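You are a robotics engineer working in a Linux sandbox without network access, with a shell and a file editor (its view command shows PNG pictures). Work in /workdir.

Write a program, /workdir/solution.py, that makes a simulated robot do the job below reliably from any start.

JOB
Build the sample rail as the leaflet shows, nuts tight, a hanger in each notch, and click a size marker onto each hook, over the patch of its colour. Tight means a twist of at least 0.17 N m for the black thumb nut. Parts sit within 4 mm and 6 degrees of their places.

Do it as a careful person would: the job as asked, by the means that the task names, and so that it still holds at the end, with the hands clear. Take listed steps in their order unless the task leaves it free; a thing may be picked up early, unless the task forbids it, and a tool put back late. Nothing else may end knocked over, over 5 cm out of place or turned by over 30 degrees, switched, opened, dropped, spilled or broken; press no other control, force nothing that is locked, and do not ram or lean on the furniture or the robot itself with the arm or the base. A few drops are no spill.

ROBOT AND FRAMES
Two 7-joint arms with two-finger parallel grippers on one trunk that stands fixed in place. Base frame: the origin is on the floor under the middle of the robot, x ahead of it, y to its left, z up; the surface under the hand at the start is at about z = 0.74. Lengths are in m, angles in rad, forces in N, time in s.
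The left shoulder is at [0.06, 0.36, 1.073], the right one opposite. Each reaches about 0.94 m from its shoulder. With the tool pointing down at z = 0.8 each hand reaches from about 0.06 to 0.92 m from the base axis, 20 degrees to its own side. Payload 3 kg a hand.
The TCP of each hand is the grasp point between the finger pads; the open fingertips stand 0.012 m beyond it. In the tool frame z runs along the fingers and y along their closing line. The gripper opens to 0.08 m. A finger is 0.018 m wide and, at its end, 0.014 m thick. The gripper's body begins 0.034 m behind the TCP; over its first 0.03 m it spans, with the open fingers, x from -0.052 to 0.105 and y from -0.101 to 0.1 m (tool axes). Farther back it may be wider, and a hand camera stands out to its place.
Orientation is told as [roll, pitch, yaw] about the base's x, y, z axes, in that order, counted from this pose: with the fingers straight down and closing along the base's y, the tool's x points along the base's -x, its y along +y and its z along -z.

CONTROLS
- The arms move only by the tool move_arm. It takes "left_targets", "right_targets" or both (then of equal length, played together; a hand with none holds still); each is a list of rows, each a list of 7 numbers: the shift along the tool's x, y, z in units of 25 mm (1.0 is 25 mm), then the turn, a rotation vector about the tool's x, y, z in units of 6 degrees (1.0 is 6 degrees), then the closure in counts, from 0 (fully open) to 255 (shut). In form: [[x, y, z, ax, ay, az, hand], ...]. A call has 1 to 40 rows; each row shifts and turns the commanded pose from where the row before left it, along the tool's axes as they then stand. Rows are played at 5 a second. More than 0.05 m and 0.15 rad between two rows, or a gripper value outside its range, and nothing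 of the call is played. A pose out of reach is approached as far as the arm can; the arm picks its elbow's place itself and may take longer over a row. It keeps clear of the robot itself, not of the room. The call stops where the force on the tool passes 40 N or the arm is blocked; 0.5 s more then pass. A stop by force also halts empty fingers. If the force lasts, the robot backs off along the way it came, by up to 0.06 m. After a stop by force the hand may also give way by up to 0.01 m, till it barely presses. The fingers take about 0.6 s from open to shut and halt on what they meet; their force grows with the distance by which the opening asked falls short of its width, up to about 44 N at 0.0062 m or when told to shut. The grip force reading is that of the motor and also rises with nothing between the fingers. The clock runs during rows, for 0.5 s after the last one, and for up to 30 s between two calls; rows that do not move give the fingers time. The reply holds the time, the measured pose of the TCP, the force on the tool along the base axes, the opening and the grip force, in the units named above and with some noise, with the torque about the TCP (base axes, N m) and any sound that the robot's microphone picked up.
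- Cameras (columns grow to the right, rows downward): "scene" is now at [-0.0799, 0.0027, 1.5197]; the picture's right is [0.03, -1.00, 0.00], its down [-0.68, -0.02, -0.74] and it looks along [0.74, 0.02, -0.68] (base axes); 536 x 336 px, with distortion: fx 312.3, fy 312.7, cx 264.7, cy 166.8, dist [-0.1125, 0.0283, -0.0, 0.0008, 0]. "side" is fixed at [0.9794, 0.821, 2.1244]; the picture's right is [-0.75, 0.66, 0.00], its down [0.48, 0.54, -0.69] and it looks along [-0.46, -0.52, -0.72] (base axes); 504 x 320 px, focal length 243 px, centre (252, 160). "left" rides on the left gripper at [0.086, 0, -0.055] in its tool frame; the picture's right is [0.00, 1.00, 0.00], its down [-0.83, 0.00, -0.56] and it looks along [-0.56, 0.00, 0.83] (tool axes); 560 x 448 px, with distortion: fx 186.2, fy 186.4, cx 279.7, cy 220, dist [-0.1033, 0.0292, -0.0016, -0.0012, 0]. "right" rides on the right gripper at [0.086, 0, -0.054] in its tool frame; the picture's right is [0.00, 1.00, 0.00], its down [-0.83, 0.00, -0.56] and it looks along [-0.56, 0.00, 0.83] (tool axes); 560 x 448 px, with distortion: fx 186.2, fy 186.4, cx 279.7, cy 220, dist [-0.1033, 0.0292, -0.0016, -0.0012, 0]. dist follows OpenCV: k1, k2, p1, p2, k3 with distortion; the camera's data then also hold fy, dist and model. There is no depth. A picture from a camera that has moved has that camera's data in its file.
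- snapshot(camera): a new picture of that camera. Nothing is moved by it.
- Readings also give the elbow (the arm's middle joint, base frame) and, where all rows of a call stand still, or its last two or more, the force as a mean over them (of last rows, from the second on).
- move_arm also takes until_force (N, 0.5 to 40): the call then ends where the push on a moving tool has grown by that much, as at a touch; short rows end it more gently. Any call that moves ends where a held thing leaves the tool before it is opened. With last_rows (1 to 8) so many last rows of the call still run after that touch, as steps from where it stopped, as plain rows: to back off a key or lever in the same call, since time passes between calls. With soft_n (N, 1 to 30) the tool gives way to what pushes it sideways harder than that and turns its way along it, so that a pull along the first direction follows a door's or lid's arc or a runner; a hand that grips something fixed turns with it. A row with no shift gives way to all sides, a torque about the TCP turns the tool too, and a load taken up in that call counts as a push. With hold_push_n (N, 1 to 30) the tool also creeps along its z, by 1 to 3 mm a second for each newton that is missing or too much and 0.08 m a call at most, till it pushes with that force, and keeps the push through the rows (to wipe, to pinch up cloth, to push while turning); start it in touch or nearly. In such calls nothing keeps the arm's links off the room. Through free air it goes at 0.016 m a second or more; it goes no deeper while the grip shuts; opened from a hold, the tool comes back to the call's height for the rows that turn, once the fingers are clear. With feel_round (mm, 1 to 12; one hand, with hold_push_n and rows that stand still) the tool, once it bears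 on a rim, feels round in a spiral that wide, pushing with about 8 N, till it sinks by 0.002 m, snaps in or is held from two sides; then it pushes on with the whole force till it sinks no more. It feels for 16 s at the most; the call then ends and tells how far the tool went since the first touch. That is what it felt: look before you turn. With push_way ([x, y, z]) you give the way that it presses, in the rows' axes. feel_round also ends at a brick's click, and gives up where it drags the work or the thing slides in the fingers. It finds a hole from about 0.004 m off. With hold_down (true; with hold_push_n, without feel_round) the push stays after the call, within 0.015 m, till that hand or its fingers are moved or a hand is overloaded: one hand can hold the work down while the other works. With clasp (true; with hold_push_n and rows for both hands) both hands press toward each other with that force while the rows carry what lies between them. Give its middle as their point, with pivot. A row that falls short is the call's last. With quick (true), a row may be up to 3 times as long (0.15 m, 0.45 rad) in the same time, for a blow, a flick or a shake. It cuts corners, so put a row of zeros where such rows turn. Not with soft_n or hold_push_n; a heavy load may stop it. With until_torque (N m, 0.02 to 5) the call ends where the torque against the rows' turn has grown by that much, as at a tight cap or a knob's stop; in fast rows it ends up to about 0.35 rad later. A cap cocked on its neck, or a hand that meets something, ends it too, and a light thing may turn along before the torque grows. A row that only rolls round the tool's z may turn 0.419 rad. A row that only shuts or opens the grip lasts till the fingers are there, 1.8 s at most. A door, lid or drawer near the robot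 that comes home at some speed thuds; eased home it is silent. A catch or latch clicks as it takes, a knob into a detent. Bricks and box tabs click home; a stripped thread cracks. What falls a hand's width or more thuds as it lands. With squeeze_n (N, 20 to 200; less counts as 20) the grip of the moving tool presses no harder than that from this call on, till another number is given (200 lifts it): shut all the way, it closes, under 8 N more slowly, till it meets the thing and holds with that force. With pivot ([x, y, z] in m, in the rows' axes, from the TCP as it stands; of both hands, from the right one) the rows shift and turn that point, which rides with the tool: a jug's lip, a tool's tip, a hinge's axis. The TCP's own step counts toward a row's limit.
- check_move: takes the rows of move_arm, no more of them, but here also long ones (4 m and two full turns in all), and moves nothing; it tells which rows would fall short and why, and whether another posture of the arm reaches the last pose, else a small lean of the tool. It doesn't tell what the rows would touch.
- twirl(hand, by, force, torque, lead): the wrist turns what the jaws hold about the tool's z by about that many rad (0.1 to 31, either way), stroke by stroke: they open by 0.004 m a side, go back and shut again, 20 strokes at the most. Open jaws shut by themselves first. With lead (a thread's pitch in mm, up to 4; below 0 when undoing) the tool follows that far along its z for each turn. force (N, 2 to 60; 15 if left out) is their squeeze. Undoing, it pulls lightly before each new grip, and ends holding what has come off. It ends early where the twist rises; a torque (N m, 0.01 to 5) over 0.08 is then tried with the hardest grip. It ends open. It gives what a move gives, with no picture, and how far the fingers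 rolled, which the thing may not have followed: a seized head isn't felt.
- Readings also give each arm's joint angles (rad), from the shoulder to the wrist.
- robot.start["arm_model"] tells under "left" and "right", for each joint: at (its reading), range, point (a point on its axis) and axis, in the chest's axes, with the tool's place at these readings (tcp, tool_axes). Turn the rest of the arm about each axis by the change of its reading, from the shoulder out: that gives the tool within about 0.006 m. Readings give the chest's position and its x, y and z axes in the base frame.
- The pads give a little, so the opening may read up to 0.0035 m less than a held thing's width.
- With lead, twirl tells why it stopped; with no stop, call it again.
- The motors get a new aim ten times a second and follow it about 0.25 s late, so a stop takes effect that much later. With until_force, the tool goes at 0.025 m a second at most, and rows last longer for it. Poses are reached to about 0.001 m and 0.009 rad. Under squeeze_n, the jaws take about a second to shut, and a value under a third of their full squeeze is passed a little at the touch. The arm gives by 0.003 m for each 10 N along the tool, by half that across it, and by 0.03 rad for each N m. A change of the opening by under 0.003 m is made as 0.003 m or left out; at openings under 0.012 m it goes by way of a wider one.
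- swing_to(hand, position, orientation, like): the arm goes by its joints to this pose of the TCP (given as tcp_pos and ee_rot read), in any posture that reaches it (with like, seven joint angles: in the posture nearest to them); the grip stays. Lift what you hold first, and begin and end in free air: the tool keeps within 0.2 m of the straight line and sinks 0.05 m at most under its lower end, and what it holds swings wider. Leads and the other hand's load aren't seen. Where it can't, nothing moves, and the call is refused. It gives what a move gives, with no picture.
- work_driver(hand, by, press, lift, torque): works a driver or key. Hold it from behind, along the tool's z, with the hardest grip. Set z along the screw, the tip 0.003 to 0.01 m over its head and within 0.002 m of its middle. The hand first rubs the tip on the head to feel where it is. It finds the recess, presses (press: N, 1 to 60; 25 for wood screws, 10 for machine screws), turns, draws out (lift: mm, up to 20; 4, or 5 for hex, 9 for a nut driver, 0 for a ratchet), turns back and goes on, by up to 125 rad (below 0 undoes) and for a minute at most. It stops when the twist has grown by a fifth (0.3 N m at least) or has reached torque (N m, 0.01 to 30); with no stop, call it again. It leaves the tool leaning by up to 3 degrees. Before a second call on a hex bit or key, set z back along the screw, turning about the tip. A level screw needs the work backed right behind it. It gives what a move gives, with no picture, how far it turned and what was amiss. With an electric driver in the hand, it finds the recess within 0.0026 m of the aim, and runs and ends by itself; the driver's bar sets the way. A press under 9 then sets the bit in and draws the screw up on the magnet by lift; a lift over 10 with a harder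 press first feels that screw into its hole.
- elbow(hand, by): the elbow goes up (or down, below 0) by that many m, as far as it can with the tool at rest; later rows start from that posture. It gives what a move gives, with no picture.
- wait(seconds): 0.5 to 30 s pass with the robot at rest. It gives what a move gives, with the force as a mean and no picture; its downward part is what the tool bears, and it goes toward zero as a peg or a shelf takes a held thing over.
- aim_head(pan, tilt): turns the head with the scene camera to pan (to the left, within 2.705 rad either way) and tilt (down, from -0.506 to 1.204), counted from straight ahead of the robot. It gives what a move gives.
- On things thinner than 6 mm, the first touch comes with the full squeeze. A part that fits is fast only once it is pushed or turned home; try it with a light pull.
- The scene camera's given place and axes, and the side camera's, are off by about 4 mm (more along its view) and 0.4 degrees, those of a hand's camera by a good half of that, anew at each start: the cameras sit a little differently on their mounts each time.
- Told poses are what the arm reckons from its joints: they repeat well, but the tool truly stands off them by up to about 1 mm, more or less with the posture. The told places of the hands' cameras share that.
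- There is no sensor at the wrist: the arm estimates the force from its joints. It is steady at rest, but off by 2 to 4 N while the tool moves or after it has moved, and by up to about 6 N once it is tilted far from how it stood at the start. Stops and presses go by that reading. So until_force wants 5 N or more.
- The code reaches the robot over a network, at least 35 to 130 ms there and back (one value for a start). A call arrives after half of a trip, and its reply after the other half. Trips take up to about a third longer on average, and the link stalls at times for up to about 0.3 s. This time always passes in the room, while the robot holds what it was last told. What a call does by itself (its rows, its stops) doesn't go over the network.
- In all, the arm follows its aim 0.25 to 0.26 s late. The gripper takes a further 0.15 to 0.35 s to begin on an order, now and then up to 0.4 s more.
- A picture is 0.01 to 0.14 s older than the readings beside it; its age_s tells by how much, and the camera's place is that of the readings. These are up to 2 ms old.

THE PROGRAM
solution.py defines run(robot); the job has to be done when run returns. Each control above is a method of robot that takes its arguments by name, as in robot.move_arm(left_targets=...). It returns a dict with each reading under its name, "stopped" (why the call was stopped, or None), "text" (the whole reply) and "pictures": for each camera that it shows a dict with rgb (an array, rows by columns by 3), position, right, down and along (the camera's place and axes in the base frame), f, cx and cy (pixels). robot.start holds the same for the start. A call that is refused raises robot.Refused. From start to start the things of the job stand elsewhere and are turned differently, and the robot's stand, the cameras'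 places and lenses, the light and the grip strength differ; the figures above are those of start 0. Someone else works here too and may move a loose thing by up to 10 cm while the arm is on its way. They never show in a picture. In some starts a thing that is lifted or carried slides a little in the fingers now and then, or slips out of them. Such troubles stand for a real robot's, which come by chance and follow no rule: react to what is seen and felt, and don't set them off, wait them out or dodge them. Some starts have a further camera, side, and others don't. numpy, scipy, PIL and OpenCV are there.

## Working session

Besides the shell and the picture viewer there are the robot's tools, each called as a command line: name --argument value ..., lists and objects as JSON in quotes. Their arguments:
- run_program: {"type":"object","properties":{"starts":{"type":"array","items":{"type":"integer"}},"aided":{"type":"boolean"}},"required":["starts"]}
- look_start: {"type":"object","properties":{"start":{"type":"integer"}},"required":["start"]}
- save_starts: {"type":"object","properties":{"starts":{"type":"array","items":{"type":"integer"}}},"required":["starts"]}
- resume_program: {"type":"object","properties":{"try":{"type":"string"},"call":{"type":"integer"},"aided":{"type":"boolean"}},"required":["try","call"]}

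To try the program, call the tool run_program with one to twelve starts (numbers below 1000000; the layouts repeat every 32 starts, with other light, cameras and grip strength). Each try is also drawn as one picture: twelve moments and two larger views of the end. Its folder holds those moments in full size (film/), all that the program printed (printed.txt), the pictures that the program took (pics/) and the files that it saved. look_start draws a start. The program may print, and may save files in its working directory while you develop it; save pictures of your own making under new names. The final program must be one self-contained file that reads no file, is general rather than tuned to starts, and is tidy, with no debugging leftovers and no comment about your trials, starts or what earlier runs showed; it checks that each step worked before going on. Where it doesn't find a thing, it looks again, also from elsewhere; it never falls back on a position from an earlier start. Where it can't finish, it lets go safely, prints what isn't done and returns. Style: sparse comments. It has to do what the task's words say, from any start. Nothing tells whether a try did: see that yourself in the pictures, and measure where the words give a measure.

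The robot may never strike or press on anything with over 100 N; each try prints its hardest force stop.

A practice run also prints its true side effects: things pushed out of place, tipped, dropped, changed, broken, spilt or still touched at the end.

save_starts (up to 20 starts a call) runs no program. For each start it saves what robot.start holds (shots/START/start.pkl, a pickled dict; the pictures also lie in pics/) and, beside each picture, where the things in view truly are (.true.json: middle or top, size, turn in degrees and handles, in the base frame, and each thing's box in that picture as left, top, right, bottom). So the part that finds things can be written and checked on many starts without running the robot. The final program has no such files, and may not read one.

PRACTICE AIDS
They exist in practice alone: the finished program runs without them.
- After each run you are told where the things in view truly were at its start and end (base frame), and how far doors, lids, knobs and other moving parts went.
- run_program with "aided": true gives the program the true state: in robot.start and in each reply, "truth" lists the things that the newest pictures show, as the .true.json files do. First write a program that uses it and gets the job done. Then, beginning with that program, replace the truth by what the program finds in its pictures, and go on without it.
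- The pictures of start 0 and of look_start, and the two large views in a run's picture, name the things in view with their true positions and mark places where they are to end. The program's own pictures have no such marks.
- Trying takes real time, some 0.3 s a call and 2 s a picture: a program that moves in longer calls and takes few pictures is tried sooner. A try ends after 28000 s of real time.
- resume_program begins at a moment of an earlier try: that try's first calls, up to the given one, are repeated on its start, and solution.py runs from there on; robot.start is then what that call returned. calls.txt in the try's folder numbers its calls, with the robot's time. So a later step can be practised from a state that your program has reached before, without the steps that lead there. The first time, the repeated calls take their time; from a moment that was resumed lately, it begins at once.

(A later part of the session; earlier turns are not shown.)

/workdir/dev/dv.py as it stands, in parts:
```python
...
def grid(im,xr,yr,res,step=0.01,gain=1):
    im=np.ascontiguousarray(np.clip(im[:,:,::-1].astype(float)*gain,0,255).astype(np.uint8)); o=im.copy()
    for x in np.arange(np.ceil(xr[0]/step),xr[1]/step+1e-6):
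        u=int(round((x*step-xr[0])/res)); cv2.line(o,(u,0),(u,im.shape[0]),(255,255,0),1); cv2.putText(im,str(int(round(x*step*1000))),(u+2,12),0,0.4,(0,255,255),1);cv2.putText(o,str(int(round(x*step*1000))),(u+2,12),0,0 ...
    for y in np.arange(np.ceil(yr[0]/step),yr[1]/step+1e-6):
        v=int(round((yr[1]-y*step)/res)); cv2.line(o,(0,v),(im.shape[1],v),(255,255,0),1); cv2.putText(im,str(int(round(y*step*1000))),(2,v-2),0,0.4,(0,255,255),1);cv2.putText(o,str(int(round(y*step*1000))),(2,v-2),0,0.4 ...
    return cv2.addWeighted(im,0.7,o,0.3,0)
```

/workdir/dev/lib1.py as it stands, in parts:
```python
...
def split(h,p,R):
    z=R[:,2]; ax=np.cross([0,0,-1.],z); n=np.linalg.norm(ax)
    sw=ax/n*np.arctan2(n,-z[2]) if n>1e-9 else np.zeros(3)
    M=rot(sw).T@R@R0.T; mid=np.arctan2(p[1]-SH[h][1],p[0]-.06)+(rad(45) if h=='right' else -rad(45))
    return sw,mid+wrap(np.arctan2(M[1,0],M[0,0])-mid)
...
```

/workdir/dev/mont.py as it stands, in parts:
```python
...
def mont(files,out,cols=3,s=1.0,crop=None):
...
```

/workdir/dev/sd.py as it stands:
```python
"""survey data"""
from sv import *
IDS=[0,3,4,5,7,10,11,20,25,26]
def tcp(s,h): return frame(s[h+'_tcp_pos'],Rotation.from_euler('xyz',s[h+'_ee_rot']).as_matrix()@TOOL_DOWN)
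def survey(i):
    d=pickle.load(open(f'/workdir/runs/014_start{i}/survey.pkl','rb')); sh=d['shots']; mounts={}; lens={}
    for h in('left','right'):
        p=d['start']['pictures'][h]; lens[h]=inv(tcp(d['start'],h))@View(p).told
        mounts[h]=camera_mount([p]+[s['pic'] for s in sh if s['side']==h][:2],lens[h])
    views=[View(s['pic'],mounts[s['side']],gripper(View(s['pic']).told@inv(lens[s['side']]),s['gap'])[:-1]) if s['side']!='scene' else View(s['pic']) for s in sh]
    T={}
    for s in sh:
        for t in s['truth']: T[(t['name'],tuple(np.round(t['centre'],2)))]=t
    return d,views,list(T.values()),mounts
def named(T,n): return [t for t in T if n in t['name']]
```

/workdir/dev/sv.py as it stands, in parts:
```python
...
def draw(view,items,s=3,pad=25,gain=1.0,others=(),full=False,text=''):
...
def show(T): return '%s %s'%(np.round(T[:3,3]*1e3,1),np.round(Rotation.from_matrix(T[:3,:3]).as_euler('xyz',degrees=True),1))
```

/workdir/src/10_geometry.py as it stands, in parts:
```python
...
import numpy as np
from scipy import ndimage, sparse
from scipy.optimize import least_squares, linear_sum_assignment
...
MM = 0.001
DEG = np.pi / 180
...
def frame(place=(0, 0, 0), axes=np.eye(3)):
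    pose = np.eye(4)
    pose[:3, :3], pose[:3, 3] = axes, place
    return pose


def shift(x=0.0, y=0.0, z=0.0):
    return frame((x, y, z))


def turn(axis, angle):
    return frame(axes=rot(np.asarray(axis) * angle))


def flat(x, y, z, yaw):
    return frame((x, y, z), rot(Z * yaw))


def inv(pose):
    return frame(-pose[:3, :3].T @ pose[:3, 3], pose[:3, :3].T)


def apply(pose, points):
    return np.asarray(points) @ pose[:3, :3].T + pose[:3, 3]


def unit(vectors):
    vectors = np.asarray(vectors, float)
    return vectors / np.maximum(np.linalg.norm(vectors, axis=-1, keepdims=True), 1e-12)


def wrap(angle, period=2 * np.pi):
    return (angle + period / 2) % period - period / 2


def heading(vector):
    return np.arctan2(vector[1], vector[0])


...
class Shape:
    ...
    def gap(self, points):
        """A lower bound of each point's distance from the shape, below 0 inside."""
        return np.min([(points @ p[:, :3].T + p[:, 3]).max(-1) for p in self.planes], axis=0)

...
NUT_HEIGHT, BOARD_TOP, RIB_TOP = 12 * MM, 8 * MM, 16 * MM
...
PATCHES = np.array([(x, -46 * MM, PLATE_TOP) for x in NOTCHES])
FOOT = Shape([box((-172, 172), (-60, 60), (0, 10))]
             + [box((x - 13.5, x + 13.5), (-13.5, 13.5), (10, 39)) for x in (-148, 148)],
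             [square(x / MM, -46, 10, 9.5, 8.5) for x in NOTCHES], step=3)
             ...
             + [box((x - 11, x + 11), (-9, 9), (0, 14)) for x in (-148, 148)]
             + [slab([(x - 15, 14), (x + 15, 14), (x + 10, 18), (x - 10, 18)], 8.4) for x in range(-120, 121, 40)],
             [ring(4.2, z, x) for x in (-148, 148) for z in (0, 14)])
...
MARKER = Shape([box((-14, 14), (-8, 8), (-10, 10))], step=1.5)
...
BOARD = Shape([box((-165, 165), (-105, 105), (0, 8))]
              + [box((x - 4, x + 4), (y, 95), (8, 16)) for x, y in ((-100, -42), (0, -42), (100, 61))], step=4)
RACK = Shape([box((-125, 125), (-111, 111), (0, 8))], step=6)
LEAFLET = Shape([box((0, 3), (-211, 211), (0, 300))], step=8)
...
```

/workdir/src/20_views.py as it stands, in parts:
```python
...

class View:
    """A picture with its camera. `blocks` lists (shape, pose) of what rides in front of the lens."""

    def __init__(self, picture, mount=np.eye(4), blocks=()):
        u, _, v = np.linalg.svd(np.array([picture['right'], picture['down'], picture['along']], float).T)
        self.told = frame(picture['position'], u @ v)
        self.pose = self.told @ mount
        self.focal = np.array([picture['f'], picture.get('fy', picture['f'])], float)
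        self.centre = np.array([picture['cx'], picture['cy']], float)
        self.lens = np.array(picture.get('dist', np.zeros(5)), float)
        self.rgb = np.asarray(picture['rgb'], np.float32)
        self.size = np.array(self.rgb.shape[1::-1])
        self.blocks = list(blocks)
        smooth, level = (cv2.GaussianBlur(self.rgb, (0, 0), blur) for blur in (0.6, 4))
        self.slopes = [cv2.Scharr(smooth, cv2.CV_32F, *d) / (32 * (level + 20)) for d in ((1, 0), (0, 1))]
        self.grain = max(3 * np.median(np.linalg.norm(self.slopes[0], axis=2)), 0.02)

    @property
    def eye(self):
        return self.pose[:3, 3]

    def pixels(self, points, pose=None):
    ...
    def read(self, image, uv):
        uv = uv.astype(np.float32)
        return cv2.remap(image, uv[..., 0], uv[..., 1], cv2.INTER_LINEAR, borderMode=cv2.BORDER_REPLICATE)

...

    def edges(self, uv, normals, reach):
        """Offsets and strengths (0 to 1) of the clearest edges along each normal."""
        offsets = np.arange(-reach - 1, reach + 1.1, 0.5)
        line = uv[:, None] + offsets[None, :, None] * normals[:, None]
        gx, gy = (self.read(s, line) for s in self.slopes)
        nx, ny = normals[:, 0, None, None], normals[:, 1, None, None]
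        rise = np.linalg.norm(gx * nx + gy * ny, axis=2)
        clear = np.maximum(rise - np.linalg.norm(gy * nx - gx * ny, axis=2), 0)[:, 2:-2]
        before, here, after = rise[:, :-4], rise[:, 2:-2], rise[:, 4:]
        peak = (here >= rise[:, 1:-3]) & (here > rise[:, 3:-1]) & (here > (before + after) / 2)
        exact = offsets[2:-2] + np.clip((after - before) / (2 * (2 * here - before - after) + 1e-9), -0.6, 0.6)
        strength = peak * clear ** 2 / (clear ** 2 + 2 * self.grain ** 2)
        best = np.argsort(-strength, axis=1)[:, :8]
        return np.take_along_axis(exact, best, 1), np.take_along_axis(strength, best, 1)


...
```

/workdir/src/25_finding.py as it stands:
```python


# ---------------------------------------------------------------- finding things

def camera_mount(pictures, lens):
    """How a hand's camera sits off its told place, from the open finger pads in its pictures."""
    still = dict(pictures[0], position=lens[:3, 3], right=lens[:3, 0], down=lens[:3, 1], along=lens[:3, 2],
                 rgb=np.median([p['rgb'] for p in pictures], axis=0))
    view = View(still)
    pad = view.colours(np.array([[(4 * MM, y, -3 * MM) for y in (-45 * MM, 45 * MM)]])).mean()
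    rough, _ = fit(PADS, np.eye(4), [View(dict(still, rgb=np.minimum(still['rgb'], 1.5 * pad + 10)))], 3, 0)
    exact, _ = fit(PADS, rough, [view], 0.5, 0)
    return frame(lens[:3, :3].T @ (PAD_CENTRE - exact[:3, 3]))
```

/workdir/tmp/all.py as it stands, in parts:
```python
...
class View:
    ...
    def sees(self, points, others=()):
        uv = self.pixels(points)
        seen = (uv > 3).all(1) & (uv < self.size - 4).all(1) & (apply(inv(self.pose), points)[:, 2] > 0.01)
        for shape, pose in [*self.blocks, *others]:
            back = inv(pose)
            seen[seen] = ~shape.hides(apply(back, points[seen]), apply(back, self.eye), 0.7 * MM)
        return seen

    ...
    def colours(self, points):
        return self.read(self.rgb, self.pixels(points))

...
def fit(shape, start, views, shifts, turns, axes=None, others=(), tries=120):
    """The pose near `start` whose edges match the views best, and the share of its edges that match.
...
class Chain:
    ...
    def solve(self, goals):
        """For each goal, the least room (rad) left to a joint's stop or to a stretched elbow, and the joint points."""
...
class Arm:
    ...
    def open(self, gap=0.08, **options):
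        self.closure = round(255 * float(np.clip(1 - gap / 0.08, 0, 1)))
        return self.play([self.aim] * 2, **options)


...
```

View /workdir/tmp/a.png

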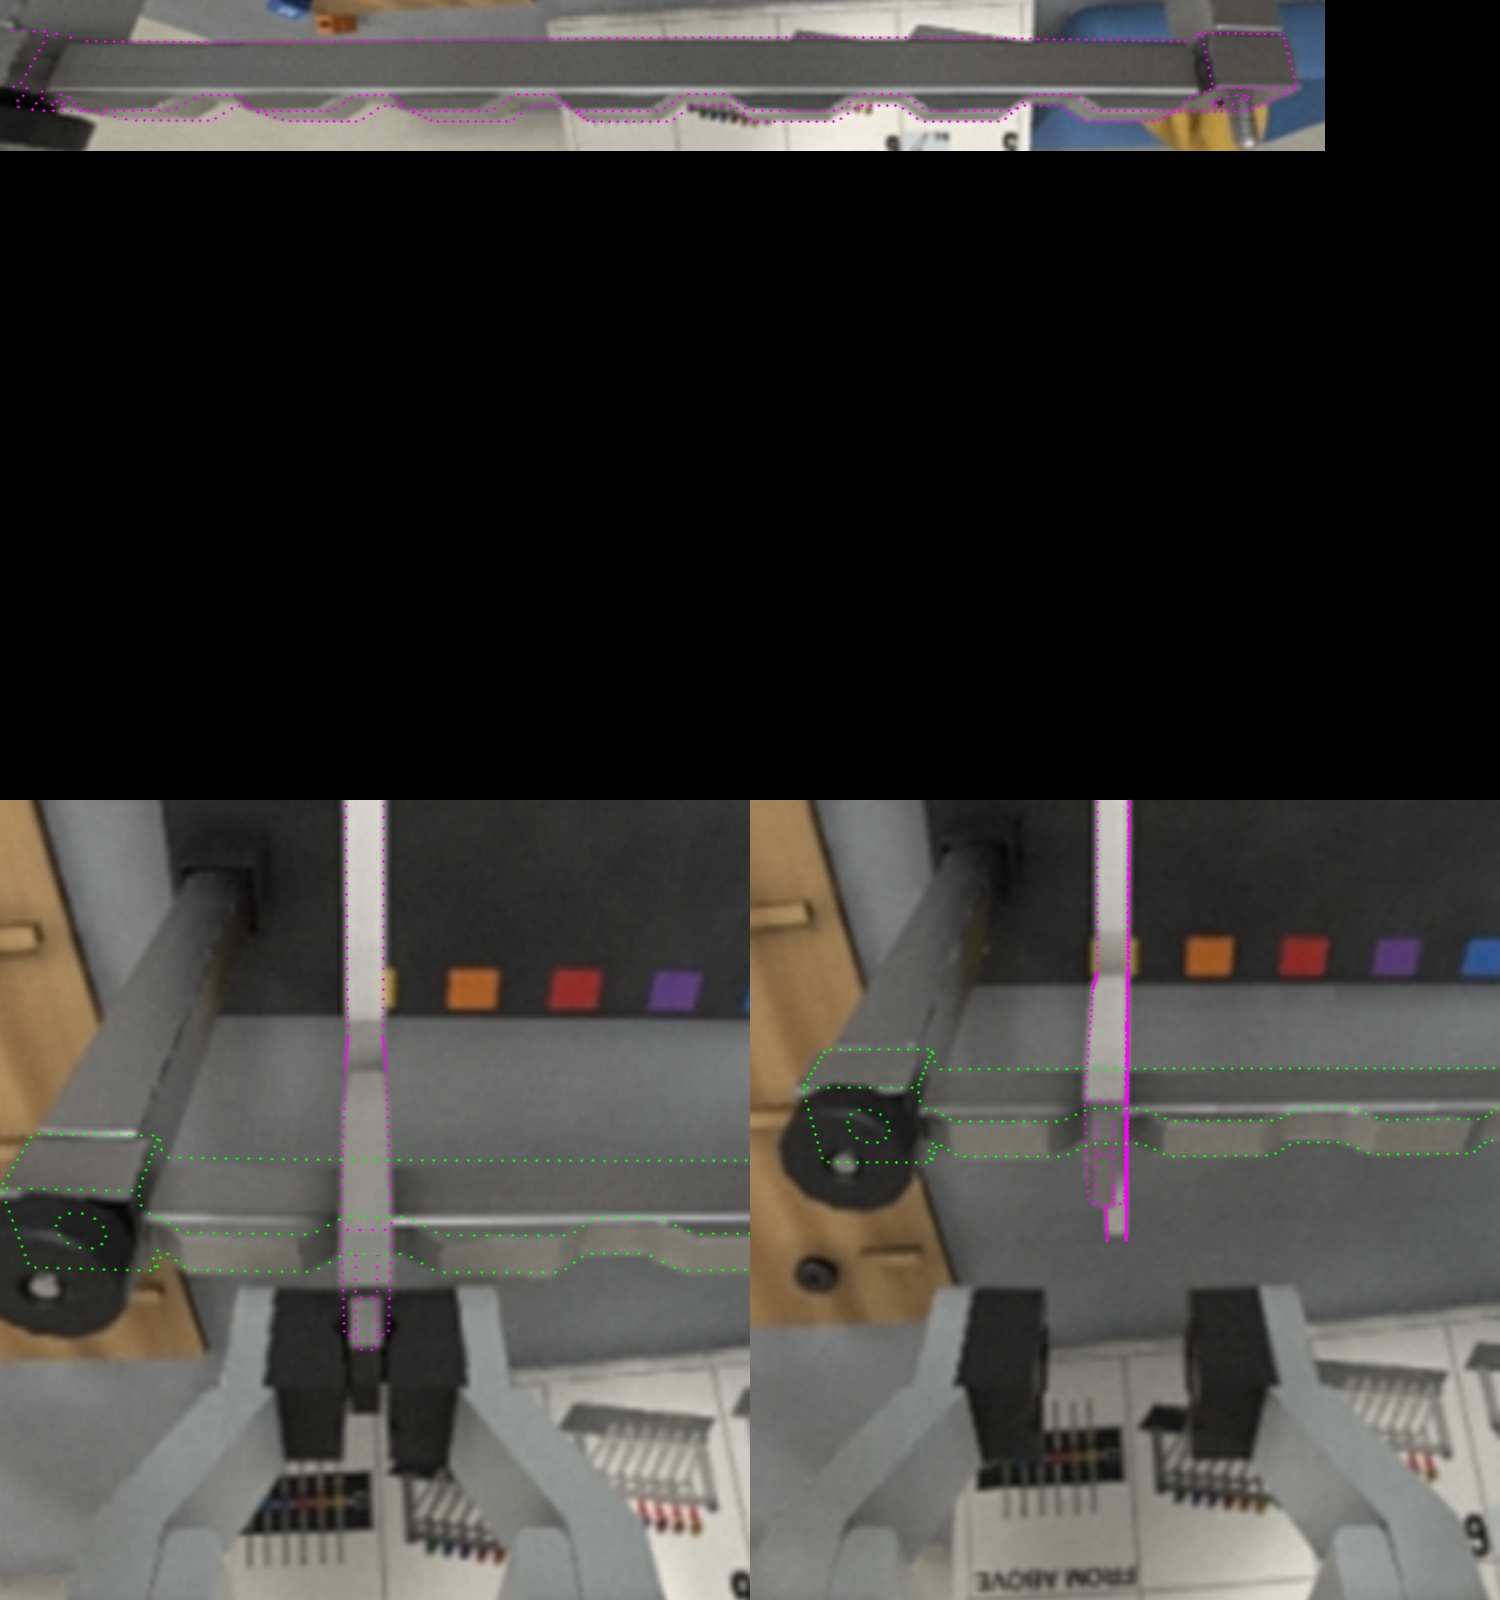

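```bash
cd /workdir
sed -i 's/(x - 10, 18)\], 8.4)/(x - 10, 18)], 8)/' src/10_geometry.py
sed -i 's/^from scipy import ndimage, sparse/from scipy import fft, ndimage/; /csgraph/d' src/10_geometry.py
sed -i 's/^TOOL_DOWN = \(.*\)/TOOL_DOWN = \1\nTABLE = 0.74/' src/10_geometry.py
cat >> src/25_finding.py <<'E'


class Grid:
    """Square cells over a piece of the table."""

    def __init__(self, low, high, cell):
        self.low, self.cell = np.array(low, float), cell
        self.xy = np.stack(np.meshgrid(*(np.arange(a, b, cell) for a, b in zip(low, high)), indexing='ij'), -1)
        self.shape = self.xy.shape[:2]

    def at(self, z):
        return np.dstack([self.xy, np.full(self.shape, z)])

    def seen(self, view, z, others=()):
        points = self.at(z)[::4, ::4]
        seen = view.sees(points.reshape(-1, 3), others).reshape(points.shape[:2])
        return cv2.resize(seen.astype(np.float32), self.shape[::-1]) > 0.99

    def peaks(self, scores, apart, count):
        """The cells of the highest local maxima."""
        cells = np.argwhere((scores == ndimage.maximum_filter(scores, 2 * int(apart / self.cell) + 1)) & (scores > 0))
        return [tuple(c) for c in cells[np.argsort(-scores[tuple(cells.T)])[:count]]]

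    def edges(self, views, z):
        """How clearly the views show an edge on this level, with its doubled direction, as complex numbers."""
        total, count = 0, 0.5
        for view in views:
            image = np.log(cv2.GaussianBlur(view.colours(self.at(z)), (0, 0), 0.8) + 20)
            field = ((np.gradient(image, axis=0) + 1j * np.gradient(image, axis=1)) ** 2).sum(2)
            seen = self.seen(view, z)
            total, count = total + seen * field / (np.abs(field) + 0.08 ** 2), count + seen
        return (total / count).astype(np.complex64)


def search(shape, rest, views, grid, yaws, count, level=None):
    """Likely poses of a shape that lies as `rest` does but for its place and yaw, by the edges of its upper side."""
    points, along = apply(rest, shape.points), unit(shape.tangents @ rest[:3, :3].T)
    rise = (shape.normals @ rest[2, :3]).max(1)
    keep = (np.abs(along[:, 2]) < 0.7) & ((rise > 0.4) | ~shape.normals.any((1, 2)))
    level = np.median(points[keep, 2]) if level is None else level
    keep &= np.abs(points[:, 2] - level) < 4.5 * MM
    places, directions = points[keep, :2] @ [1, 1j], along[keep, :2] @ [1, 1j]
    spectrum = fft.fft2(grid.edges(views, level))
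    scores = []
    for spin in np.exp(1j * np.asarray(yaws)):
        cells = np.round(places * spin / grid.cell)
        stamp = np.zeros(grid.shape, np.complex64)
        np.add.at(stamp, (cells.real.astype(int) % grid.shape[0], cells.imag.astype(int) % grid.shape[1]),
                  -(directions * spin) ** 2)
        scores.append(fft.ifft2(spectrum * fft.fft2(stamp).conj()).real)
    best = np.argmax(scores, axis=0)
    return [flat(*grid.xy[c], 0, yaws[best[c]]) @ rest for c in grid.peaks(np.max(scores, axis=0), 12 * MM, count)]
E
cat > tmp/s8.py <<'E'
import sys; sys.path.insert(0,'/workdir/dev')
from sd import *
def best(shape,c,views,sh,tu,n=3,flip=False):
    if flip: c=c+[frame(apply(p,shape.middle))@turn(Z,np.pi)@frame(-apply(p,shape.middle))@p for p in c]
    r=sorted([(*fit(shape,p,views,sh,tu,tries=40),k) for k,p in enumerate(c)],key=lambda a:-a[1])
    return r[:n]
def yaw(P,ax=0): return round(heading(P[:3,ax])/DEG,1)
for i in IDS[:int(sys.argv[1])]:
    d,views,T,m=survey(i); far=views[1:5]; G=Grid((0.45,-0.7),(1.1,0.7),3*MM); t0=time.time(); print('---',i)
    for name,shape,rest,vs,yaws,lev in (('foot',FOOT,shift(z=TABLE),far,np.arange(0,360,2),None),('board',BOARD,shift(z=TABLE),far,np.arange(-30,31,2),None),('rack',RACK,shift(z=TABLE),far,np.arange(-30,31,2),None),
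        ('leaf',LEAFLET,shift(z=TABLE)@turn(Y,28*DEG),views[:5],np.arange(-20,21,2),TABLE)):
        r=best(shape,search(shape,rest,vs,G,yaws*DEG,3,lev),vs,(3,3,1),(0,0,1.5)); t=named(T,name)
        print(name,[(np.round(P[:2,3]*1e3).tolist(),yaw(P),round(s,2),k) for P,s,k in r[:2]],[(t['centre'],t['yaw']) for t in t],round(time.time()-t0,1))
E
python tmp/s8.py 10 | sed 's/np.float64//g'
```

```text
--- 0
foot [([761.0, 80.0], (147.2), (0.71), 0), ([795.0, 58.0], (147.2), (0.51), 2)] [([0.762, 0.08, 0.759], 147.0)] 1.3
board [([753.0, -281.0], (0.0), (0.65), 0), ([774.0, 357.0], (0.9), (0.42), 2)] [] 1.8
rack [([734.0, 363.0], (0.9), (0.64), 0), ([713.0, -286.0], (0.2), (0.62), 1)] [] 2.2
leaf [([545.0, 98.0], (-0.0), (0.38), 2), ([545.0, 79.0], (-0.1), (0.38), 1)] [] 2.5
--- 3
foot [([780.0, 29.0], (147.1), (0.69), 0), ([815.0, 7.0], (147.2), (0.49), 2)] [([0.78, 0.029, 0.759], 147.0)] 1.2
board [([803.0, -281.0], (-0.1), (0.59), 0), ([783.0, 340.0], (-1.0), (0.41), 1)] [] 1.7
rack [([743.0, 345.0], (-0.9), (0.61), 0), ([721.0, 346.0], (-0.3), (0.5), 2)] [] 2.1
leaf [([1004.0, 45.0], (0.7), (0.8), 0), ([596.0, -113.0], (-0.2), (0.3), 2)] [] 2.4
--- 4
foot [([738.0, -100.0], (163.5), (0.64), 0), ([777.0, -112.0], (163.6), (0.46), 1)] [([0.739, -0.099, 0.759], 164.0)] 1.2
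board [([738.0, -380.0], (2.9), (0.48), 0), ([713.0, -381.0], (2.8), (0.35), 2)] [] 1.7
rack [([773.0, 275.0], (19.0), (0.51), 0), ([678.0, -135.0], (-16.5), (0.38), 1)] [] 2.0
leaf [([546.0, 84.0], (0.2), (0.31), 0), ([546.0, -56.0], (-0.1), (0.3), 2)] [] 2.4
--- 5
foot [([794.0, 74.0], (-167.1), (0.67), 0), ([832.0, 82.0], (-167.1), (0.5), 1)] [([0.796, 0.074, 0.759], -167.0)] 1.2
board [([800.0, -215.0], (-9.3), (0.52), 0), ([797.0, 27.0], (12.8), (0.32), 1)] [] 1.7
rack [([795.0, 425.0], (-14.2), (0.6), 1), ([760.0, 12.0], (12.8), (0.44), 0)] [] 2.0
leaf [([1018.0, 61.0], (4.3), (0.82), 0), ([594.0, -310.0], (-0.2), (0.3), 2)] [] 2.4
--- 7
foot [([749.0, 25.0], (102.6), (0.64), 0), ([758.0, -14.0], (102.6), (0.47), 1)] [([0.751, 0.028, 0.759], 103.0)] 1.2
board [([755.0, -283.0], (-0.0), (0.55), 0), ([713.0, -283.0], (-0.1), (0.42), 1)] [] 1.6
rack [([746.0, 366.0], (-11.3), (0.48), 1), ([673.0, -462.0], (0.0), (0.39), 0)] [] 1.9
leaf [([546.0, 72.0], (0.5), (0.24), 0), ([546.0, -23.0], (0.5), (0.22), 2)] [] 2.3
--- 10
foot [([686.0, -65.0], (-103.4), (0.6), 0), ([696.0, -26.0], (-103.5), (0.46), 2)] [([0.689, -0.064, 0.759], -104.0)] 1.1
board [([753.0, -381.0], (0.1), (0.48), 0), ([711.0, -381.0], (-0.0), (0.39), 1)] [] 1.6
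rack [([714.0, 278.0], (2.6), (0.54), 0), ([1070.0, -26.0], (-1.4), (0.4), 2)] [] 1.9
leaf [([547.0, 211.0], (0.1), (0.3), 0), ([545.0, -446.0], (0.1), (0.29), 1)] [] 2.3
--- 11
foot [([753.0, -61.0], (-82.1), (0.63), 0), ([758.0, -101.0], (-82.2), (0.46), 1)] [([0.755, -0.061, 0.759], -82.0)] 1.2
board [([743.0, -376.0], (0.1), (0.48), 0), ([782.0, 260.0], (-18.6), (0.39), 2)] [] 1.6
rack [([746.0, 278.0], (-18.6), (0.59), 0), ([1075.0, 49.0], (1.5), (0.37), 2)] [] 2.0
leaf [([545.0, 79.0], (-0.0), (0.34), 0), ([545.0, -61.0], (-0.1), (0.29), 1)] [] 2.4
--- 20
foot [([755.0, 101.0], (176.3), (0.68), 0), ([794.0, 99.0], (176.4), (0.5), 2)] [([0.756, 0.102, 0.759], 176.0)] 1.1
board [([738.0, -236.0], (5.0), (0.56), 0), ([778.0, -67.0], (-3.7), (0.24), 2)] [] 1.6
rack [([1074.0, 170.0], (-0.3), (0.33), 1), ([1073.0, 57.0], (-0.9), (0.32), 0)] [] 2.0
leaf [([951.0, 73.0], (-0.8), (0.7), 0), ([546.0, 90.0], (-0.0), (0.33), 1)] [] 2.3
--- 25
foot [([649.0, 37.0], (85.5), (0.76), 0), ([646.0, -3.0], (85.6), (0.58), 1)] [([0.65, 0.039, 0.759], 86.0)] 1.2
board [([754.0, -282.0], (-0.1), (0.62), 0), ([713.0, -282.0], (-0.2), (0.43), 1)] [] 1.6
rack [([714.0, -277.0], (0.1), (0.43), 1), ([829.0, -65.0], (-4.4), (0.42), 0)] [] 2.0
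leaf [([714.0, 49.0], (-4.6), (0.39), 2), ([587.0, 12.0], (-4.6), (0.33), 0)] [] 2.3
--- 26
foot [([749.0, 3.0], (-43.6), (0.63), 0), ([720.0, 31.0], (-43.6), (0.43), 1)] [([0.751, 0.003, 0.759], -44.0)] 1.2
board [([772.0, -327.0], (-3.0), (0.62), 0), ([710.0, -323.0], (-2.8), (0.41), 1)] [] 1.6
rack [([719.0, 312.0], (-5.8), (0.57), 0), ([732.0, -319.0], (-2.9), (0.44), 1)] [] 2.0
leaf [([959.0, -14.0], (0.4), (0.81), 0), ([544.0, 75.0], (0.2), (0.34), 2)] [] 2.3
```

```bash
cd /workdir && cat > tmp/s9.py <<'E'
import sys; sys.path.insert(0,'/workdir/dev')
from sd import *
def ch(c): c=np.log(np.asarray(c)+8); return np.stack([c[...,0]-c[...,1],c[...,2]-c[...,1]],-1)
im=np.full((1000,1000,3),255,np.uint8)
def dot(c,col,r=2,th=-1):
    for q in np.reshape(c,(-1,2)): cv2.circle(im,(int(350+q[0]*330),int(380-q[1]*330)),r,col,th)
C=dict(yellow=(0,200,220),orange=(0,120,255),red=(0,0,220),purple=(160,0,120),blue=(220,80,0),green=(0,160,0))
for i in IDS:
    d,views,T,m=survey(i); t=named(T,'foot')[0]; F=flat(*t['centre'][:2],0.74,t['yaw']*DEG); F,_=fit(FOOT,F,views[3:5],(3,3,1),(0,0,1))
    t=max(named(T,'post'),key=lambda t:t['centre'][1]); B=flat(*t['centre'][:2],0.74,(t['yaw']+90)*DEG)@shift(0.041,-0.03)
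    for v in views[3:]:
        G=Grid((0.6,-0.5),(0.95,0.1),0.005); P=G.at(0.74); ok=G.seen(v,0.74); c=v.colours(P)[ok]; q=ch(c)
        grey=np.median(q[np.linalg.norm(q,axis=1)<0.35],0)
        hand=ch(np.median(v.rgb[390:440].reshape(-1,3),0))
        if v is views[3]:
            print(i,grey,hand,np.median(c,0)); dot(grey,(0,0,0),3); g0=grey
            for p,col in zip(apply(F,PATCHES),C.values()): dot(ch(v.colours(p[None,None]))-g0,col,7,2)
        dot(grey-g0,(100,100,100),1)
        P=apply(B,np.array([[(x,y,0.008) for x in np.arange(-.15,.15,.03) for y in (0.055,0.1,0.005)]])); dot(ch(v.colours(P))[0][v.sees(P[0])]-g0,(60,100,140),1)
        for t in named(T,'marker'):
            P=np.array(t['centre'])+np.random.uniform(-.005,.005,(1,4,3)); dot(ch(v.colours(P))[0][v.sees(P[0])]-g0,C[t['name'].split()[0]],2)
cv2.imwrite('tmp/a.png',im)
E
python tmp/s9.py
```

```text
0 [-0.0359  0.    ] [-0.0377  0.0062] [96.6221 94.9375 84.1816]
3 [-0.0188  0.0171] [ 0.     -0.0138] [116.125  114.0352 109.0088]
4 [ 0.0288 -0.0715] [ 0.0333 -0.0886] [89.9321 79.7734 67.1914]
5 [-0.027   0.0027] [-0.0215 -0.0143] [90.8086 91.3584 88.6274]
7 [ 0.0181 -0.0228] [ 0.028  -0.0509] [105.8906  98.6426  91.5   ]
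10 [-0.0228  0.0073] [-0.0341  0.0133] [99.6895 96.5234 83.7402]
11 [ 0.0024 -0.0132] [-0.007 -0.007] [82.5    77.1748 68.9614]
20 [-0.0399  0.0559] [-0.0301  0.022 ] [ 99.5879  98.2256 101.0562]
25 [-0.0177 -0.0199] [ 0.     -0.0591] [96.2676 93.9297 86.7734]
26 [0.0027 0.0076] [0. 0.] [96.5122 88.7734 77.625 ]
```

View /workdir/tmp/a.png

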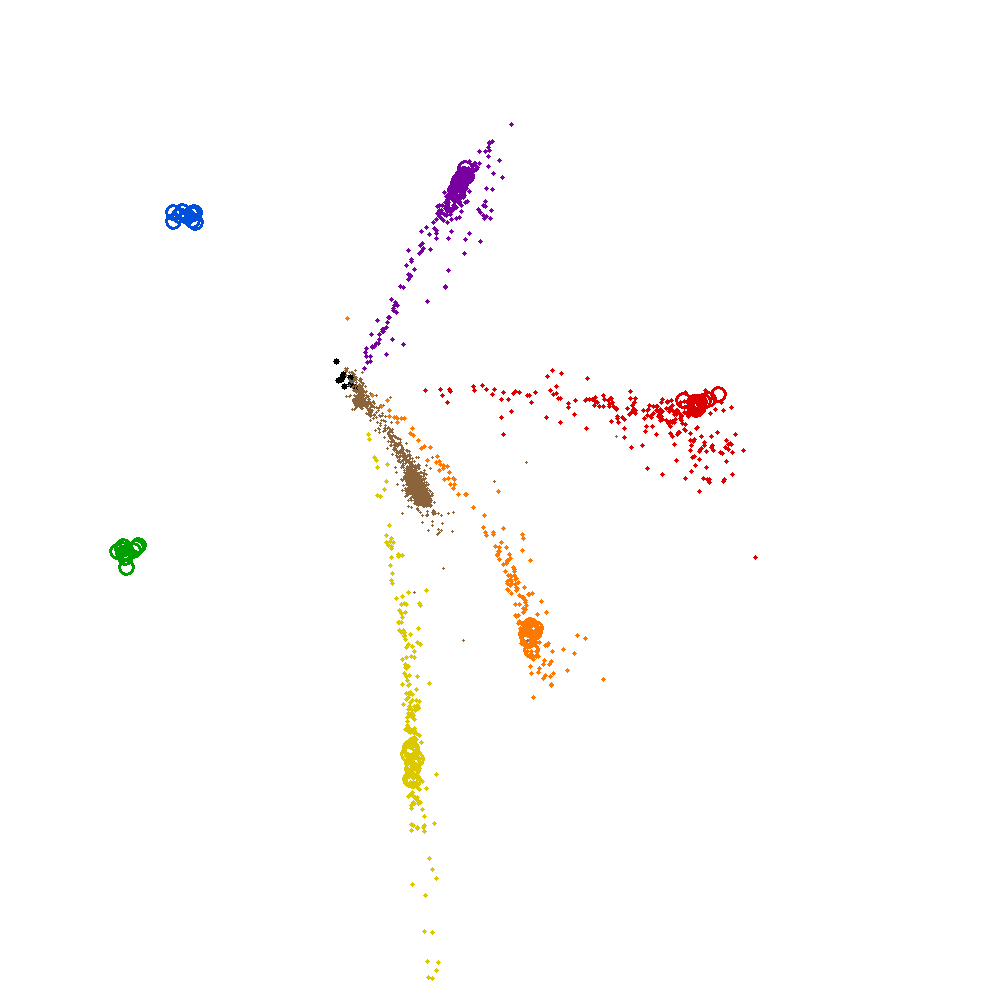

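```bash
cd /workdir && python - <<'E'
p='src/20_views.py'; s=open(p).read()
s=s.replace('''class View:
''','''COLOURS = ('yellow', 'orange', 'red', 'purple', 'blue', 'green')
# log(red / green) and log(blue / green)
TINTS = dict(yellow=(0.19, -1.1), orange=(0.55, -0.76), red=(1.0, -0.1), purple=(0.32, 0.55), blue=(-0.47, 0.47),
             green=(-0.63, -0.5), wood=(0.21, -0.35), grey=(0.0, 0.0))


class View:
''')
s=s.replace('''        self.grain = max(3 * np.median(np.linalg.norm(self.slopes[0], axis=2)), 0.02)
''','''        self.grain = max(3 * np.median(np.linalg.norm(self.slopes[0], axis=2)), 0.02)
        tint = np.log((smooth[..., ::2] + 8) / (smooth[..., 1:2] + 8))
        tint -= np.median(tint[np.linalg.norm(tint, axis=2) < 0.2], axis=0)
        self.tints = np.linalg.norm(tint[:, :, None] - np.float32(list(TINTS.values())), axis=3).argmin(2)
''')
s=s.replace('''    def edges(self, uv, normals, reach):''','''    def mask(self, tint):
        return np.float32(self.tints == list(TINTS).index(tint))

    def edges(self, uv, normals, reach):''')
open(p,'w').write(s)

p='src/25_finding.py'; s=open(p).read()
s=s[:s.index('    def edges(self, views, z):')]+'''    def merge(self, views, z, measure):
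        """The mean of a measure over the views that show each cell."""
        points, seen = self.at(z), [self.seen(view, z) for view in views]
        return sum(s * measure(view, view.pixels(points)) for s, view in zip(seen, views)) / (sum(seen) + 0.3)

    def match(self, field, places, weights, yaws, count, spins=0):
        """Where weighted places (complex numbers) cover the most of a field, as poses at height 0."""
        spectrum, scores = fft.fft2(field), []
        for spin in np.exp(1j * np.asarray(yaws)):
            cells, stamp = np.round(places * spin / self.cell), np.zeros(self.shape, complex)
            np.add.at(stamp, (cells.real.astype(int) % self.shape[0], cells.imag.astype(int) % self.shape[1]),
                      weights * spin ** spins)
            scores.append(np.float32(fft.ifft2(spectrum * fft.fft2(stamp).conj()).real))
        best = np.argmax(scores, axis=0)
        return [flat(*self.xy[c], 0, yaws[best[c]]) for c in self.peaks(np.max(scores, axis=0), 12 * MM, count)]


def edge_field(view, uv):
    """Clearness and doubled direction of the edges in a resampled picture, as complex numbers."""
    image = np.log(cv2.GaussianBlur(view.read(view.rgb, uv), (0, 0), 0.8) + 20)
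    field = ((np.gradient(image, axis=0) + 1j * np.gradient(image, axis=1)) ** 2).sum(2)
    return field / (np.abs(field) + 0.08 ** 2)


def search_edges(shape, rest, views, grid, yaws, count, level=None):
    """Likely poses of a shape that lies as in `rest` but for its place and yaw, by the edges of its upper side."""
    points, along = apply(rest, shape.points), unit(shape.tangents @ rest[:3, :3].T)
    keep = (np.abs(along[:, 2]) < 0.7) & (((shape.normals @ rest[2, :3]).max(1) > 0.4) | ~shape.normals.any((1, 2)))
    level = np.median(points[keep, 2]) if level is None else level
    keep &= np.abs(points[:, 2] - level) < 4.5 * MM
    places, directions = points[keep, :2] @ [1, 1j], along[keep, :2] @ [1, 1j]
    return [pose @ rest for pose in grid.match(grid.merge(views, level, edge_field), places, -directions ** 2, yaws, count, 2)]


def search_patch(field, grid, half_x, half_y, rim, yaws, count):
    """Likely poses of a rectangle within which a field is high, and low on a rim around it."""
    places = Grid((-half_x - rim, -half_y - rim), (half_x + rim, half_y + rim), grid.cell).xy.reshape(-1, 2) + grid.cell / 2
    inside = (np.abs(places) < (half_x, half_y)).all(1)
    return grid.match(field, places @ [1, 1j], inside / inside.sum() - ~inside / (~inside).sum(), yaws, count)


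def tint_field(grid, views, z, tint):
    return grid.merge(views, z, lambda view, uv: view.read(view.mask(tint), uv))


def best_fit(shape, starts, views, shifts, turns, others=()):
    return max((fit(shape, start, views, shifts, turns, others=others, tries=40) for start in starts),
               key=lambda found: found[1], default=(None, 0.0))


def fit_marker(colour, place, views, others=()):
    """The pose of the box near `place` whose outline matches the colour's blot in the views, and the miss in mm."""
    angles = np.arange(24) * 15 * DEG
    ways, blots = np.array([np.cos(angles), np.sin(angles)]), []
    for view in views:
        centre, size = view.pixels(place), view.focal[0] / np.linalg.norm(place - view.eye)
        labels, _ = ndimage.label(cv2.morphologyEx(view.mask(colour), cv2.MORPH_OPEN, np.ones((2, 2))))
        cells = np.argwhere(labels)[:, ::-1]
        ids, away = labels[labels > 0], np.linalg.norm(cells - centre, axis=1) / size
        cells = cells[np.isin(ids, ids[away < 12 * MM]) & (away < 30 * MM)]
        if len(cells) > (8 * MM * size) ** 2:
            blots.append((view, size, (cells @ ways).max(0)))
    if not blots:
        return None, np.inf
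    starts = [turn(Z, yaw) @ face for face in (np.eye(4), turn(X, 90 * DEG), turn(Y, 90 * DEG)) for yaw in angles[:12:2]]
    axes = Rotation.from_matrix(np.array(starts)[:, :3, :3])
    places = np.tile(place, (len(starts), 1))
    for k in range(15):
        corners = places[:, None] + MARKER.corners @ axes.as_matrix().transpose(0, 2, 1)
        nudged = [corners + MM * a for a in np.eye(3)] + [corners + np.cross(0.05 * a, corners - places[:, None]) for a in np.eye(3)]
        reach = np.concatenate([((view.pixels(np.array([corners, *nudged])) @ ways).max(2) - edge) / size / MM
                                for view, size, edge in blots], 2)
        miss, rates = reach[0], (reach[1:] - reach[0]).transpose(1, 0, 2)
        weights = 1 / (1 + (miss / np.where(miss > 0, 1, 2) / max(1, 4 - k / 2)) ** 2)
        normal = (rates * weights[:, None]) @ rates.transpose(0, 2, 1) + np.diag([0.1, 0.1, 0.3, 0.5 + 30 * (k < 6), 0.5 + 30 * (k < 6), 0.1])
        step = -np.linalg.solve(normal, rates @ (weights * miss)[:, :, None])[:, :, 0]
        places, axes = places + MM * step[:, :3], Rotation.from_rotvec(0.05 * step[:, 3:]) * axes
    costs = np.minimum(np.abs(miss), np.where(miss > 0, 2, 4)).mean(1)
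    best = np.argmin(costs + 0.3 * np.arccos(np.abs(axes.as_matrix()[:, 2]).max(1).clip(0, 1)))
    return frame(places[best], axes[best].as_matrix()), costs[best]
'''
open(p,'w').write(s)
E
cat > tmp/s8.py <<'E'
import sys; sys.path.insert(0,'/workdir/dev')
from sd import *
def yaw(P,ax=0): return round(heading(P[:3,ax])/DEG,1)
ims=[]
for i in IDS[:int(sys.argv[1])]:
    d,views,T,m=survey(i); far=views[1:5]; G=Grid((0.45,-0.7),(1.1,0.7),3*MM); t0=time.time(); print('---',i)
    B,s=best_fit(BOARD,search_edges(BOARD,shift(z=TABLE),far,G,np.arange(-30,31,2)*DEG,3),far,(3,3,1),(0,0,1.5))
    F,s=best_fit(FOOT,search_edges(FOOT,shift(z=TABLE),far,G,np.arange(0,360,2)*DEG,3),far,(3,3,1),(0,0,1.5))
    wood=tint_field(G,far,TABLE+BOARD_TOP,'wood')*(BOARD.gap(apply(inv(B),G.at(TABLE)))>0.01)
    c=search_patch(ndimage.grey_closing(wood,10),G,0.125,0.111,0.02,np.arange(-44,45,2)*DEG,2)
    R,s=best_fit(RACK,[shift(z=TABLE)@p for p in c],far,(5,5,0),(0,0,2))
    H=named(T,'small'); print('rack',show(c[0]),show(R),round(s,2),np.mean([h['centre'] for h in H],0),H[0]['yaw'])
    G2=Grid((F[0,3]+0.06,-0.5),(1.3,0.5),3*MM)
    L,s=best_fit(LEAFLET,search_edges(LEAFLET,shift(z=TABLE)@turn(Y,28*DEG),views[:5],G2,np.arange(-20,21,2)*DEG,6,TABLE),views[:5],(4,25,0),(0,1,1.5)); print('leaf',show(L),round(s,2),round(time.time()-t0,1))
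    for col in COLOURS:
        f=tint_field(G,views[3:5],TABLE+0.018,col)*(FOOT.gap(apply(inv(F),G.at(TABLE)))>0.015)
        c=search_patch(f,G,0.009,0.009,0.03,[0.],2); pl=c[0][:3,3]+(0,0,TABLE+0.016)
        P,e=fit_marker(col,pl,views[4:]); t=named(T,col)
        up=np.argmax(np.abs(P[2,:3])); tilt=np.arccos(abs(P[2,up]))/DEG
        print(' ',col,np.round(P[:3,3]*1e3,1),'xyz'[up],round(tilt),round(wrap(yaw(P,int(up==0)),180)),round(e,2),[(np.round(P[:3,3]*1e3-np.array(t['centre'])*1e3,1),round(wrap(t['yaw'],180)),t['tilt']) for t in t])
E
python tmp/s8.py 10 | sed 's/np.float64//g; s/array//g'
```

```text
--- 0
rack [732. 353.   0.] [0. 0. 0.] [733.9 361.5 740. ] [0.  0.  0.9] 0.62 [0.7357 0.363  0.812 ] 1.0
leaf [958.3  33.1 742.3] [-0.  29.7 -0.2] 0.79 3.2
  yellow [ 899.6 -312.4  754. ] y 24 -6 1.19 [(([ 2.6,  1.6, -2. ]), 62, 90)]
  orange [ 620.5 -354.5  755.6] z 2 2 1.11 [(([ 0.5,  0.5, -2.4]), 0, 0)]
  red [ 809.1 -381.2  756. ] z 23 -32 1.12 [(([ 1.1,  0.8, -0. ]), -32, 90)]
  purple [ 679.1 -368.4  755.1] z 4 -42 1.33 [(([-0.9,  0.6, -0.9]), -45, 90)]
  blue [ 894.8 -356.5  756. ] z 21 -18 1.34 []
  green [ 752.7 -350.9  753.5] z 6 74 1.26 []
--- 3
rack [741. 338.   0.] [ 0.  0. -2.] [743.4 346.5 740. ] [ 0.   0.  -0.8] 0.61 [0.744 0.345 0.812] -1.0
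leaf [1002.    44.5  742.6] [ 0.  30.   0.6] 0.76 3.1
  yellow [ 797.1 -378.4  755.1] x 10 -26 1.35 [(([ 0.1,  1.6, -0.9]), 70, 90)]
  orange [ 615.8 -372.9  748.8] x 2 23 1.27 [(([-0.2,  2.1, -1.2]), -64, 180)]
  red [ 888.1 -355.3  758.9] z 10 -11 1.41 [(([ 2.1, -0.3,  0.9]), 0, 0)]
  purple [ 724.4 -354.5  756.2] x 6 86 1.43 [(([ 0.4,  0.5, -1.8]), 0, 0)]
  blue [ 943.5 -289.   751.5] x 3 -74 1.33 []
  green [ 728.2 -398.8  749. ] z 3 -28 1.52 []
--- 4
rack [771. 272.   0.] [ 0.  0. 20.] [772.9 274.6 740. ] [ 0.  0. 19.] 0.51 [0.7745 0.275  0.812 ] 19.0
leaf [955.7 -59.3 742.3] [-0.1 29.8 -2.9] 0.8 3.1
  yellow [ 772.3 -451.1  758.5] z 16 3 1.21 [(([1.3, 0.9, 0.5]), 3, 0)]
  orange [ 581.9 -392.4  752.6] z 2 -56 1.22 [(([-0.1,  2.6, -3.4]), -55, 90)]
  red [ 829.8 -390.7  759.6] z 22 32 1.18 [(([-1.2,  0.3,  3.6]), 27, 90)]
  purple [ 629.2 -466.3  755.4] z 14 -16 1.16 [(([-0.8,  0.7, -0.6]), -20, 90)]
  blue [ 878.2 -397.4  751.4] x 4 61 1.35 []
  green [ 717.1 -455.6  756.5] z 18 1 1.37 []
--- 5
rack [792. 419.   0.] [  0.   0. -14.] [795.7 425.5 740. ] [  0.    0.  -14.2] 0.59 [0.798  0.4245 0.812 ] -14.0
leaf [1015.4   60.8  742.7] [ 0.2 30.1  4.3] 0.81 3.2
  yellow [ 828.9 -305.9  753.7] z 15 84 1.27 [(([ 1.9,  2.1, -2.3]), 79, 90)]
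  orange [ 634.  -238.6  756.9] x 3 -40 0.94 [(([-1. ,  0.4,  0.9]), 57, 90)]
  red [ 863.3 -322.9  752.3] z 8 90 1.25 [(([ 2.3,  1.1, -3.7]), 88, 90)]
  purple [ 710.6 -289.5  755.8] z 12 81 1.24 [(([-1.4,  1.5, -0.2]), 76, 90)]
  blue [ 913.5 -349.   751.9] y 32 -48 1.17 []
  green [ 764.4 -282.5  755.2] z 11 -10 1.28 []
--- 7
rack [741. 356.   0.] [  0.   0. -10.] [745.6 364.7 740. ] [  0.    0.  -11.2] 0.46 [0.749  0.3677 0.812 ] -11.0
leaf [968.4  34.8 742.2] [-0.1 29.7 -4.6] 0.65 3.2
  yellow [ 783.2 -355.7  759.8] z 13 1 1.23 [(([ 1.2, -0.7,  1.8]), 0, 0)]
  orange [1100.7  457.2  744. ] x 7 21 1.31 [(([522.7, 833.2,  -9. ]), 47, 78)]
  red [ 837.6 -355.7  755.7] x 1 86 1.25 [(([ 1.6, -0.7, -2.3]), 0, 0)]
  purple [ 834.3 -408.8  751.6] z 18 -9 1.21 [(([2.3, 0.2, 1.6]), -10, 180)]
  blue [ 857.6 -321.2  752.5] x 4 -82 1.39 []
  green [ 728.8 -355.5  757.5] z 8 -2 1.33 []
--- 10
rack [714. 275.   0.] [0. 0. 2.] [714.4 279.1 740. ] [0.  0.  2.6] 0.53 [0.7165 0.28   0.812 ] 3.0
leaf [ 951.3 -120.9  743.4] [ 0.2 30.6  4.7] 0.65 3.2
  yellow [ 643.6 -490.9  747.8] y 20 -71 1.33 [(([ 0.6,  1.1, -6.2]), -62, 81)]
  orange [1093.9  319.6  749.7] z 7 22 1.26 [(([515.9, 701.6,  -3.3]), -45, 78)]
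  red [ 881.  -470.7  755.1] y 29 -16 1.23 [(([ 2. ,  1.3, -0.9]), 42, 90)]
  purple [ 692.6 -500.   752.2] z 12 80 1.45 [(([-1.4, -0. ,  0.2]), 80, 91)]
  blue [ 893.7 -425.1  758.5] y 27 12 1.21 []
  green [ 717.5 -431.9  754.7] z 8 -28 1.18 []
--- 11
rack [744. 275.   0.] [  0.   0. -20.] [746.7 279.2 740. ] [  0.    0.  -18.5] 0.56 [0.7483 0.2775 0.812 ] -19.0
leaf [959.4 -54.3 742.7] [ 0.1 30.1  1.2] 0.74 3.1
  yellow [ 667.2 -496.8  745.4] x 3 -58 1.71 [(([-0.8,  3.2, -5.6]), 34, 66)]
  orange [1098.4  344.6  748.8] z 3 25 1.33 [(([512.4, 817.6,  -7.2]), -17, 90)]
  red [ 779.3 -492.9  750.2] y 7 55 1.49 [(([ 2.3,  1.1, -2.8]), 58, 81)]
  purple [ 664.6 -451.4  754.8] x 7 87 1.42 [(([ 0.6,  0.6, -3.2]), 0, 0)]
  blue [ 882.1 -449.6  758.7] y 20 -25 1.33 []
  green [ 718.6 -451.8  755.7] z 19 -2 1.37 []
--- 20
rack [ 660. -616.    0.] [ 0.  0. 14.] [758.9 428.3 740. ] [  0.    0.  -19.1] 0.6 [0.7593 0.4278 0.812 ] -19.0
leaf [951.1  72.  741.5] [-0.  29.1 -1.1] 0.69 3.1
  yellow [ 773.6 -306.4  757.8] y 8 -7 1.3 [(([ 1.6,  2.6, -0.2]), 5, 0)]
  orange [ 610.9 -320.5  755.2] x 14 -86 1.07 [(([-0.1,  2.5, -2.8]), 5, 0)]
  red [ 868.1 -290.7  757. ] y 24 1 1.12 [(([2.1, 1.3, 1. ]), -65, 90)]
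  purple [ 657.5 -299.7  755. ] z 4 6 1.41 [(([ 0.5,  2.3, -1. ]), 5, 90)]
  blue [ 786.9 -355.2  747.1] x 8 75 1.35 []
  green [ 672.2 -341.   754.1] z 6 -48 1.31 []
--- 25
rack [747. 371.   0.] [  0.   0. -18.] [749.7 376.7 740. ] [  0.    0.  -18.6] 0.66 [0.7507 0.3782 0.812 ] -18.0
leaf [950.9  17.1 742.1] [ 0.1 29.6  3.3] 0.75 3.2
  yellow [ 733.3 -408.4  750.5] x 10 65 1.44 [(([-0.7,  0.6,  0.5]), 7, 180)]
  orange [ 925.1 -373.   746.2] x 13 -56 1.37 [(([-0.9, -1. , -7.8]), -72, 117)]
  red [ 837.3 -354.7  755.9] x 1 88 1.38 [(([ 1.3,  0.3, -2.1]), 0, 0)]
  purple [ 674.3 -355.4  756.6] x 7 87 1.41 [(([ 0.3, -0.4, -1.4]), 0, 0)]
  blue [ 883.2 -369.5  752.1] x 5 25 1.39 []
  green [ 809.9 -400.4  754. ] y 21 -30 1.24 []
--- 26
rack [717. 308.   0.] [ 0.  0. -6.] [719.6 313.2 740. ] [ 0.   0.  -5.7] 0.57 [0.7217 0.3132 0.812 ] -6.0
leaf [958.5 -13.6 742.4] [-0.  29.8 -0.3] 0.75 3.2
  yellow [ 796.1 -448.9  753.6] y 20 55 1.44 [(([-4.9, -1.9,  1.6]), -34, 76)]
  orange [ 612.6 -411.8  753.3] x 12 -75 1.31 [(([-0.4,  2.2, -2.7]), 18, 90)]
  red [ 851.8 -404.   758.3] z 17 4 1.21 [(([1.8, 2. , 0.3]), -3, 0)]
  purple [ 730.4 -441.9  747.1] z 4 3 1.31 [(([-0.6,  1.1, -3.9]), 4, 114)]
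  blue [ 893.9 -401.1  751.1] x 6 -72 1.37 []
  green [ 737.2 -381.8  754.5] z 0 10 1.12 []
```

```bash
cd /workdir && cat > tmp/s10.py <<'E'
import sys; sys.path.insert(0,'/workdir/dev')
from sd import *
def mpose(t):
    return flat(*t['centre'],t['yaw']*DEG)@turn(X,t['tilt']*DEG)
def crop(v,P,col=None,items=(),s=4,r=36):
    c=np.round(v.pixels(P[:3,3])).astype(int)
    im=draw(v,list(items),s,0,1.4,full=True)
    if col:
        m=cv2.resize(v.mask(col),None,fx=s,fy=s,interpolation=cv2.INTER_NEAREST).astype(np.uint8); im[(m-cv2.erode(m,None))>0]=(255,255,255)
    im=cv2.copyMakeBorder(im,*[r*s]*4,cv2.BORDER_CONSTANT); c=np.clip(c,0,v.size-1)
    return im[c[1]*s:(c[1]+2*r)*s,c[0]*s:(c[0]+2*r)*s].copy()
if __name__=='__main__':
  ims=[]
  for i,col in((0,'purple'),(3,'purple'),(25,'yellow'),(3,'yellow'),(4,'red')):
    d,views,T,m=survey(i); P=mpose(named(T,col)[0])
    for v in views[4:]: ims.append(crop(v,P,col,[(MARKER,P)]))
  mont(ims,'tmp/a.png',5)
E
python tmp/s10.py
```

```text
(no output)
```

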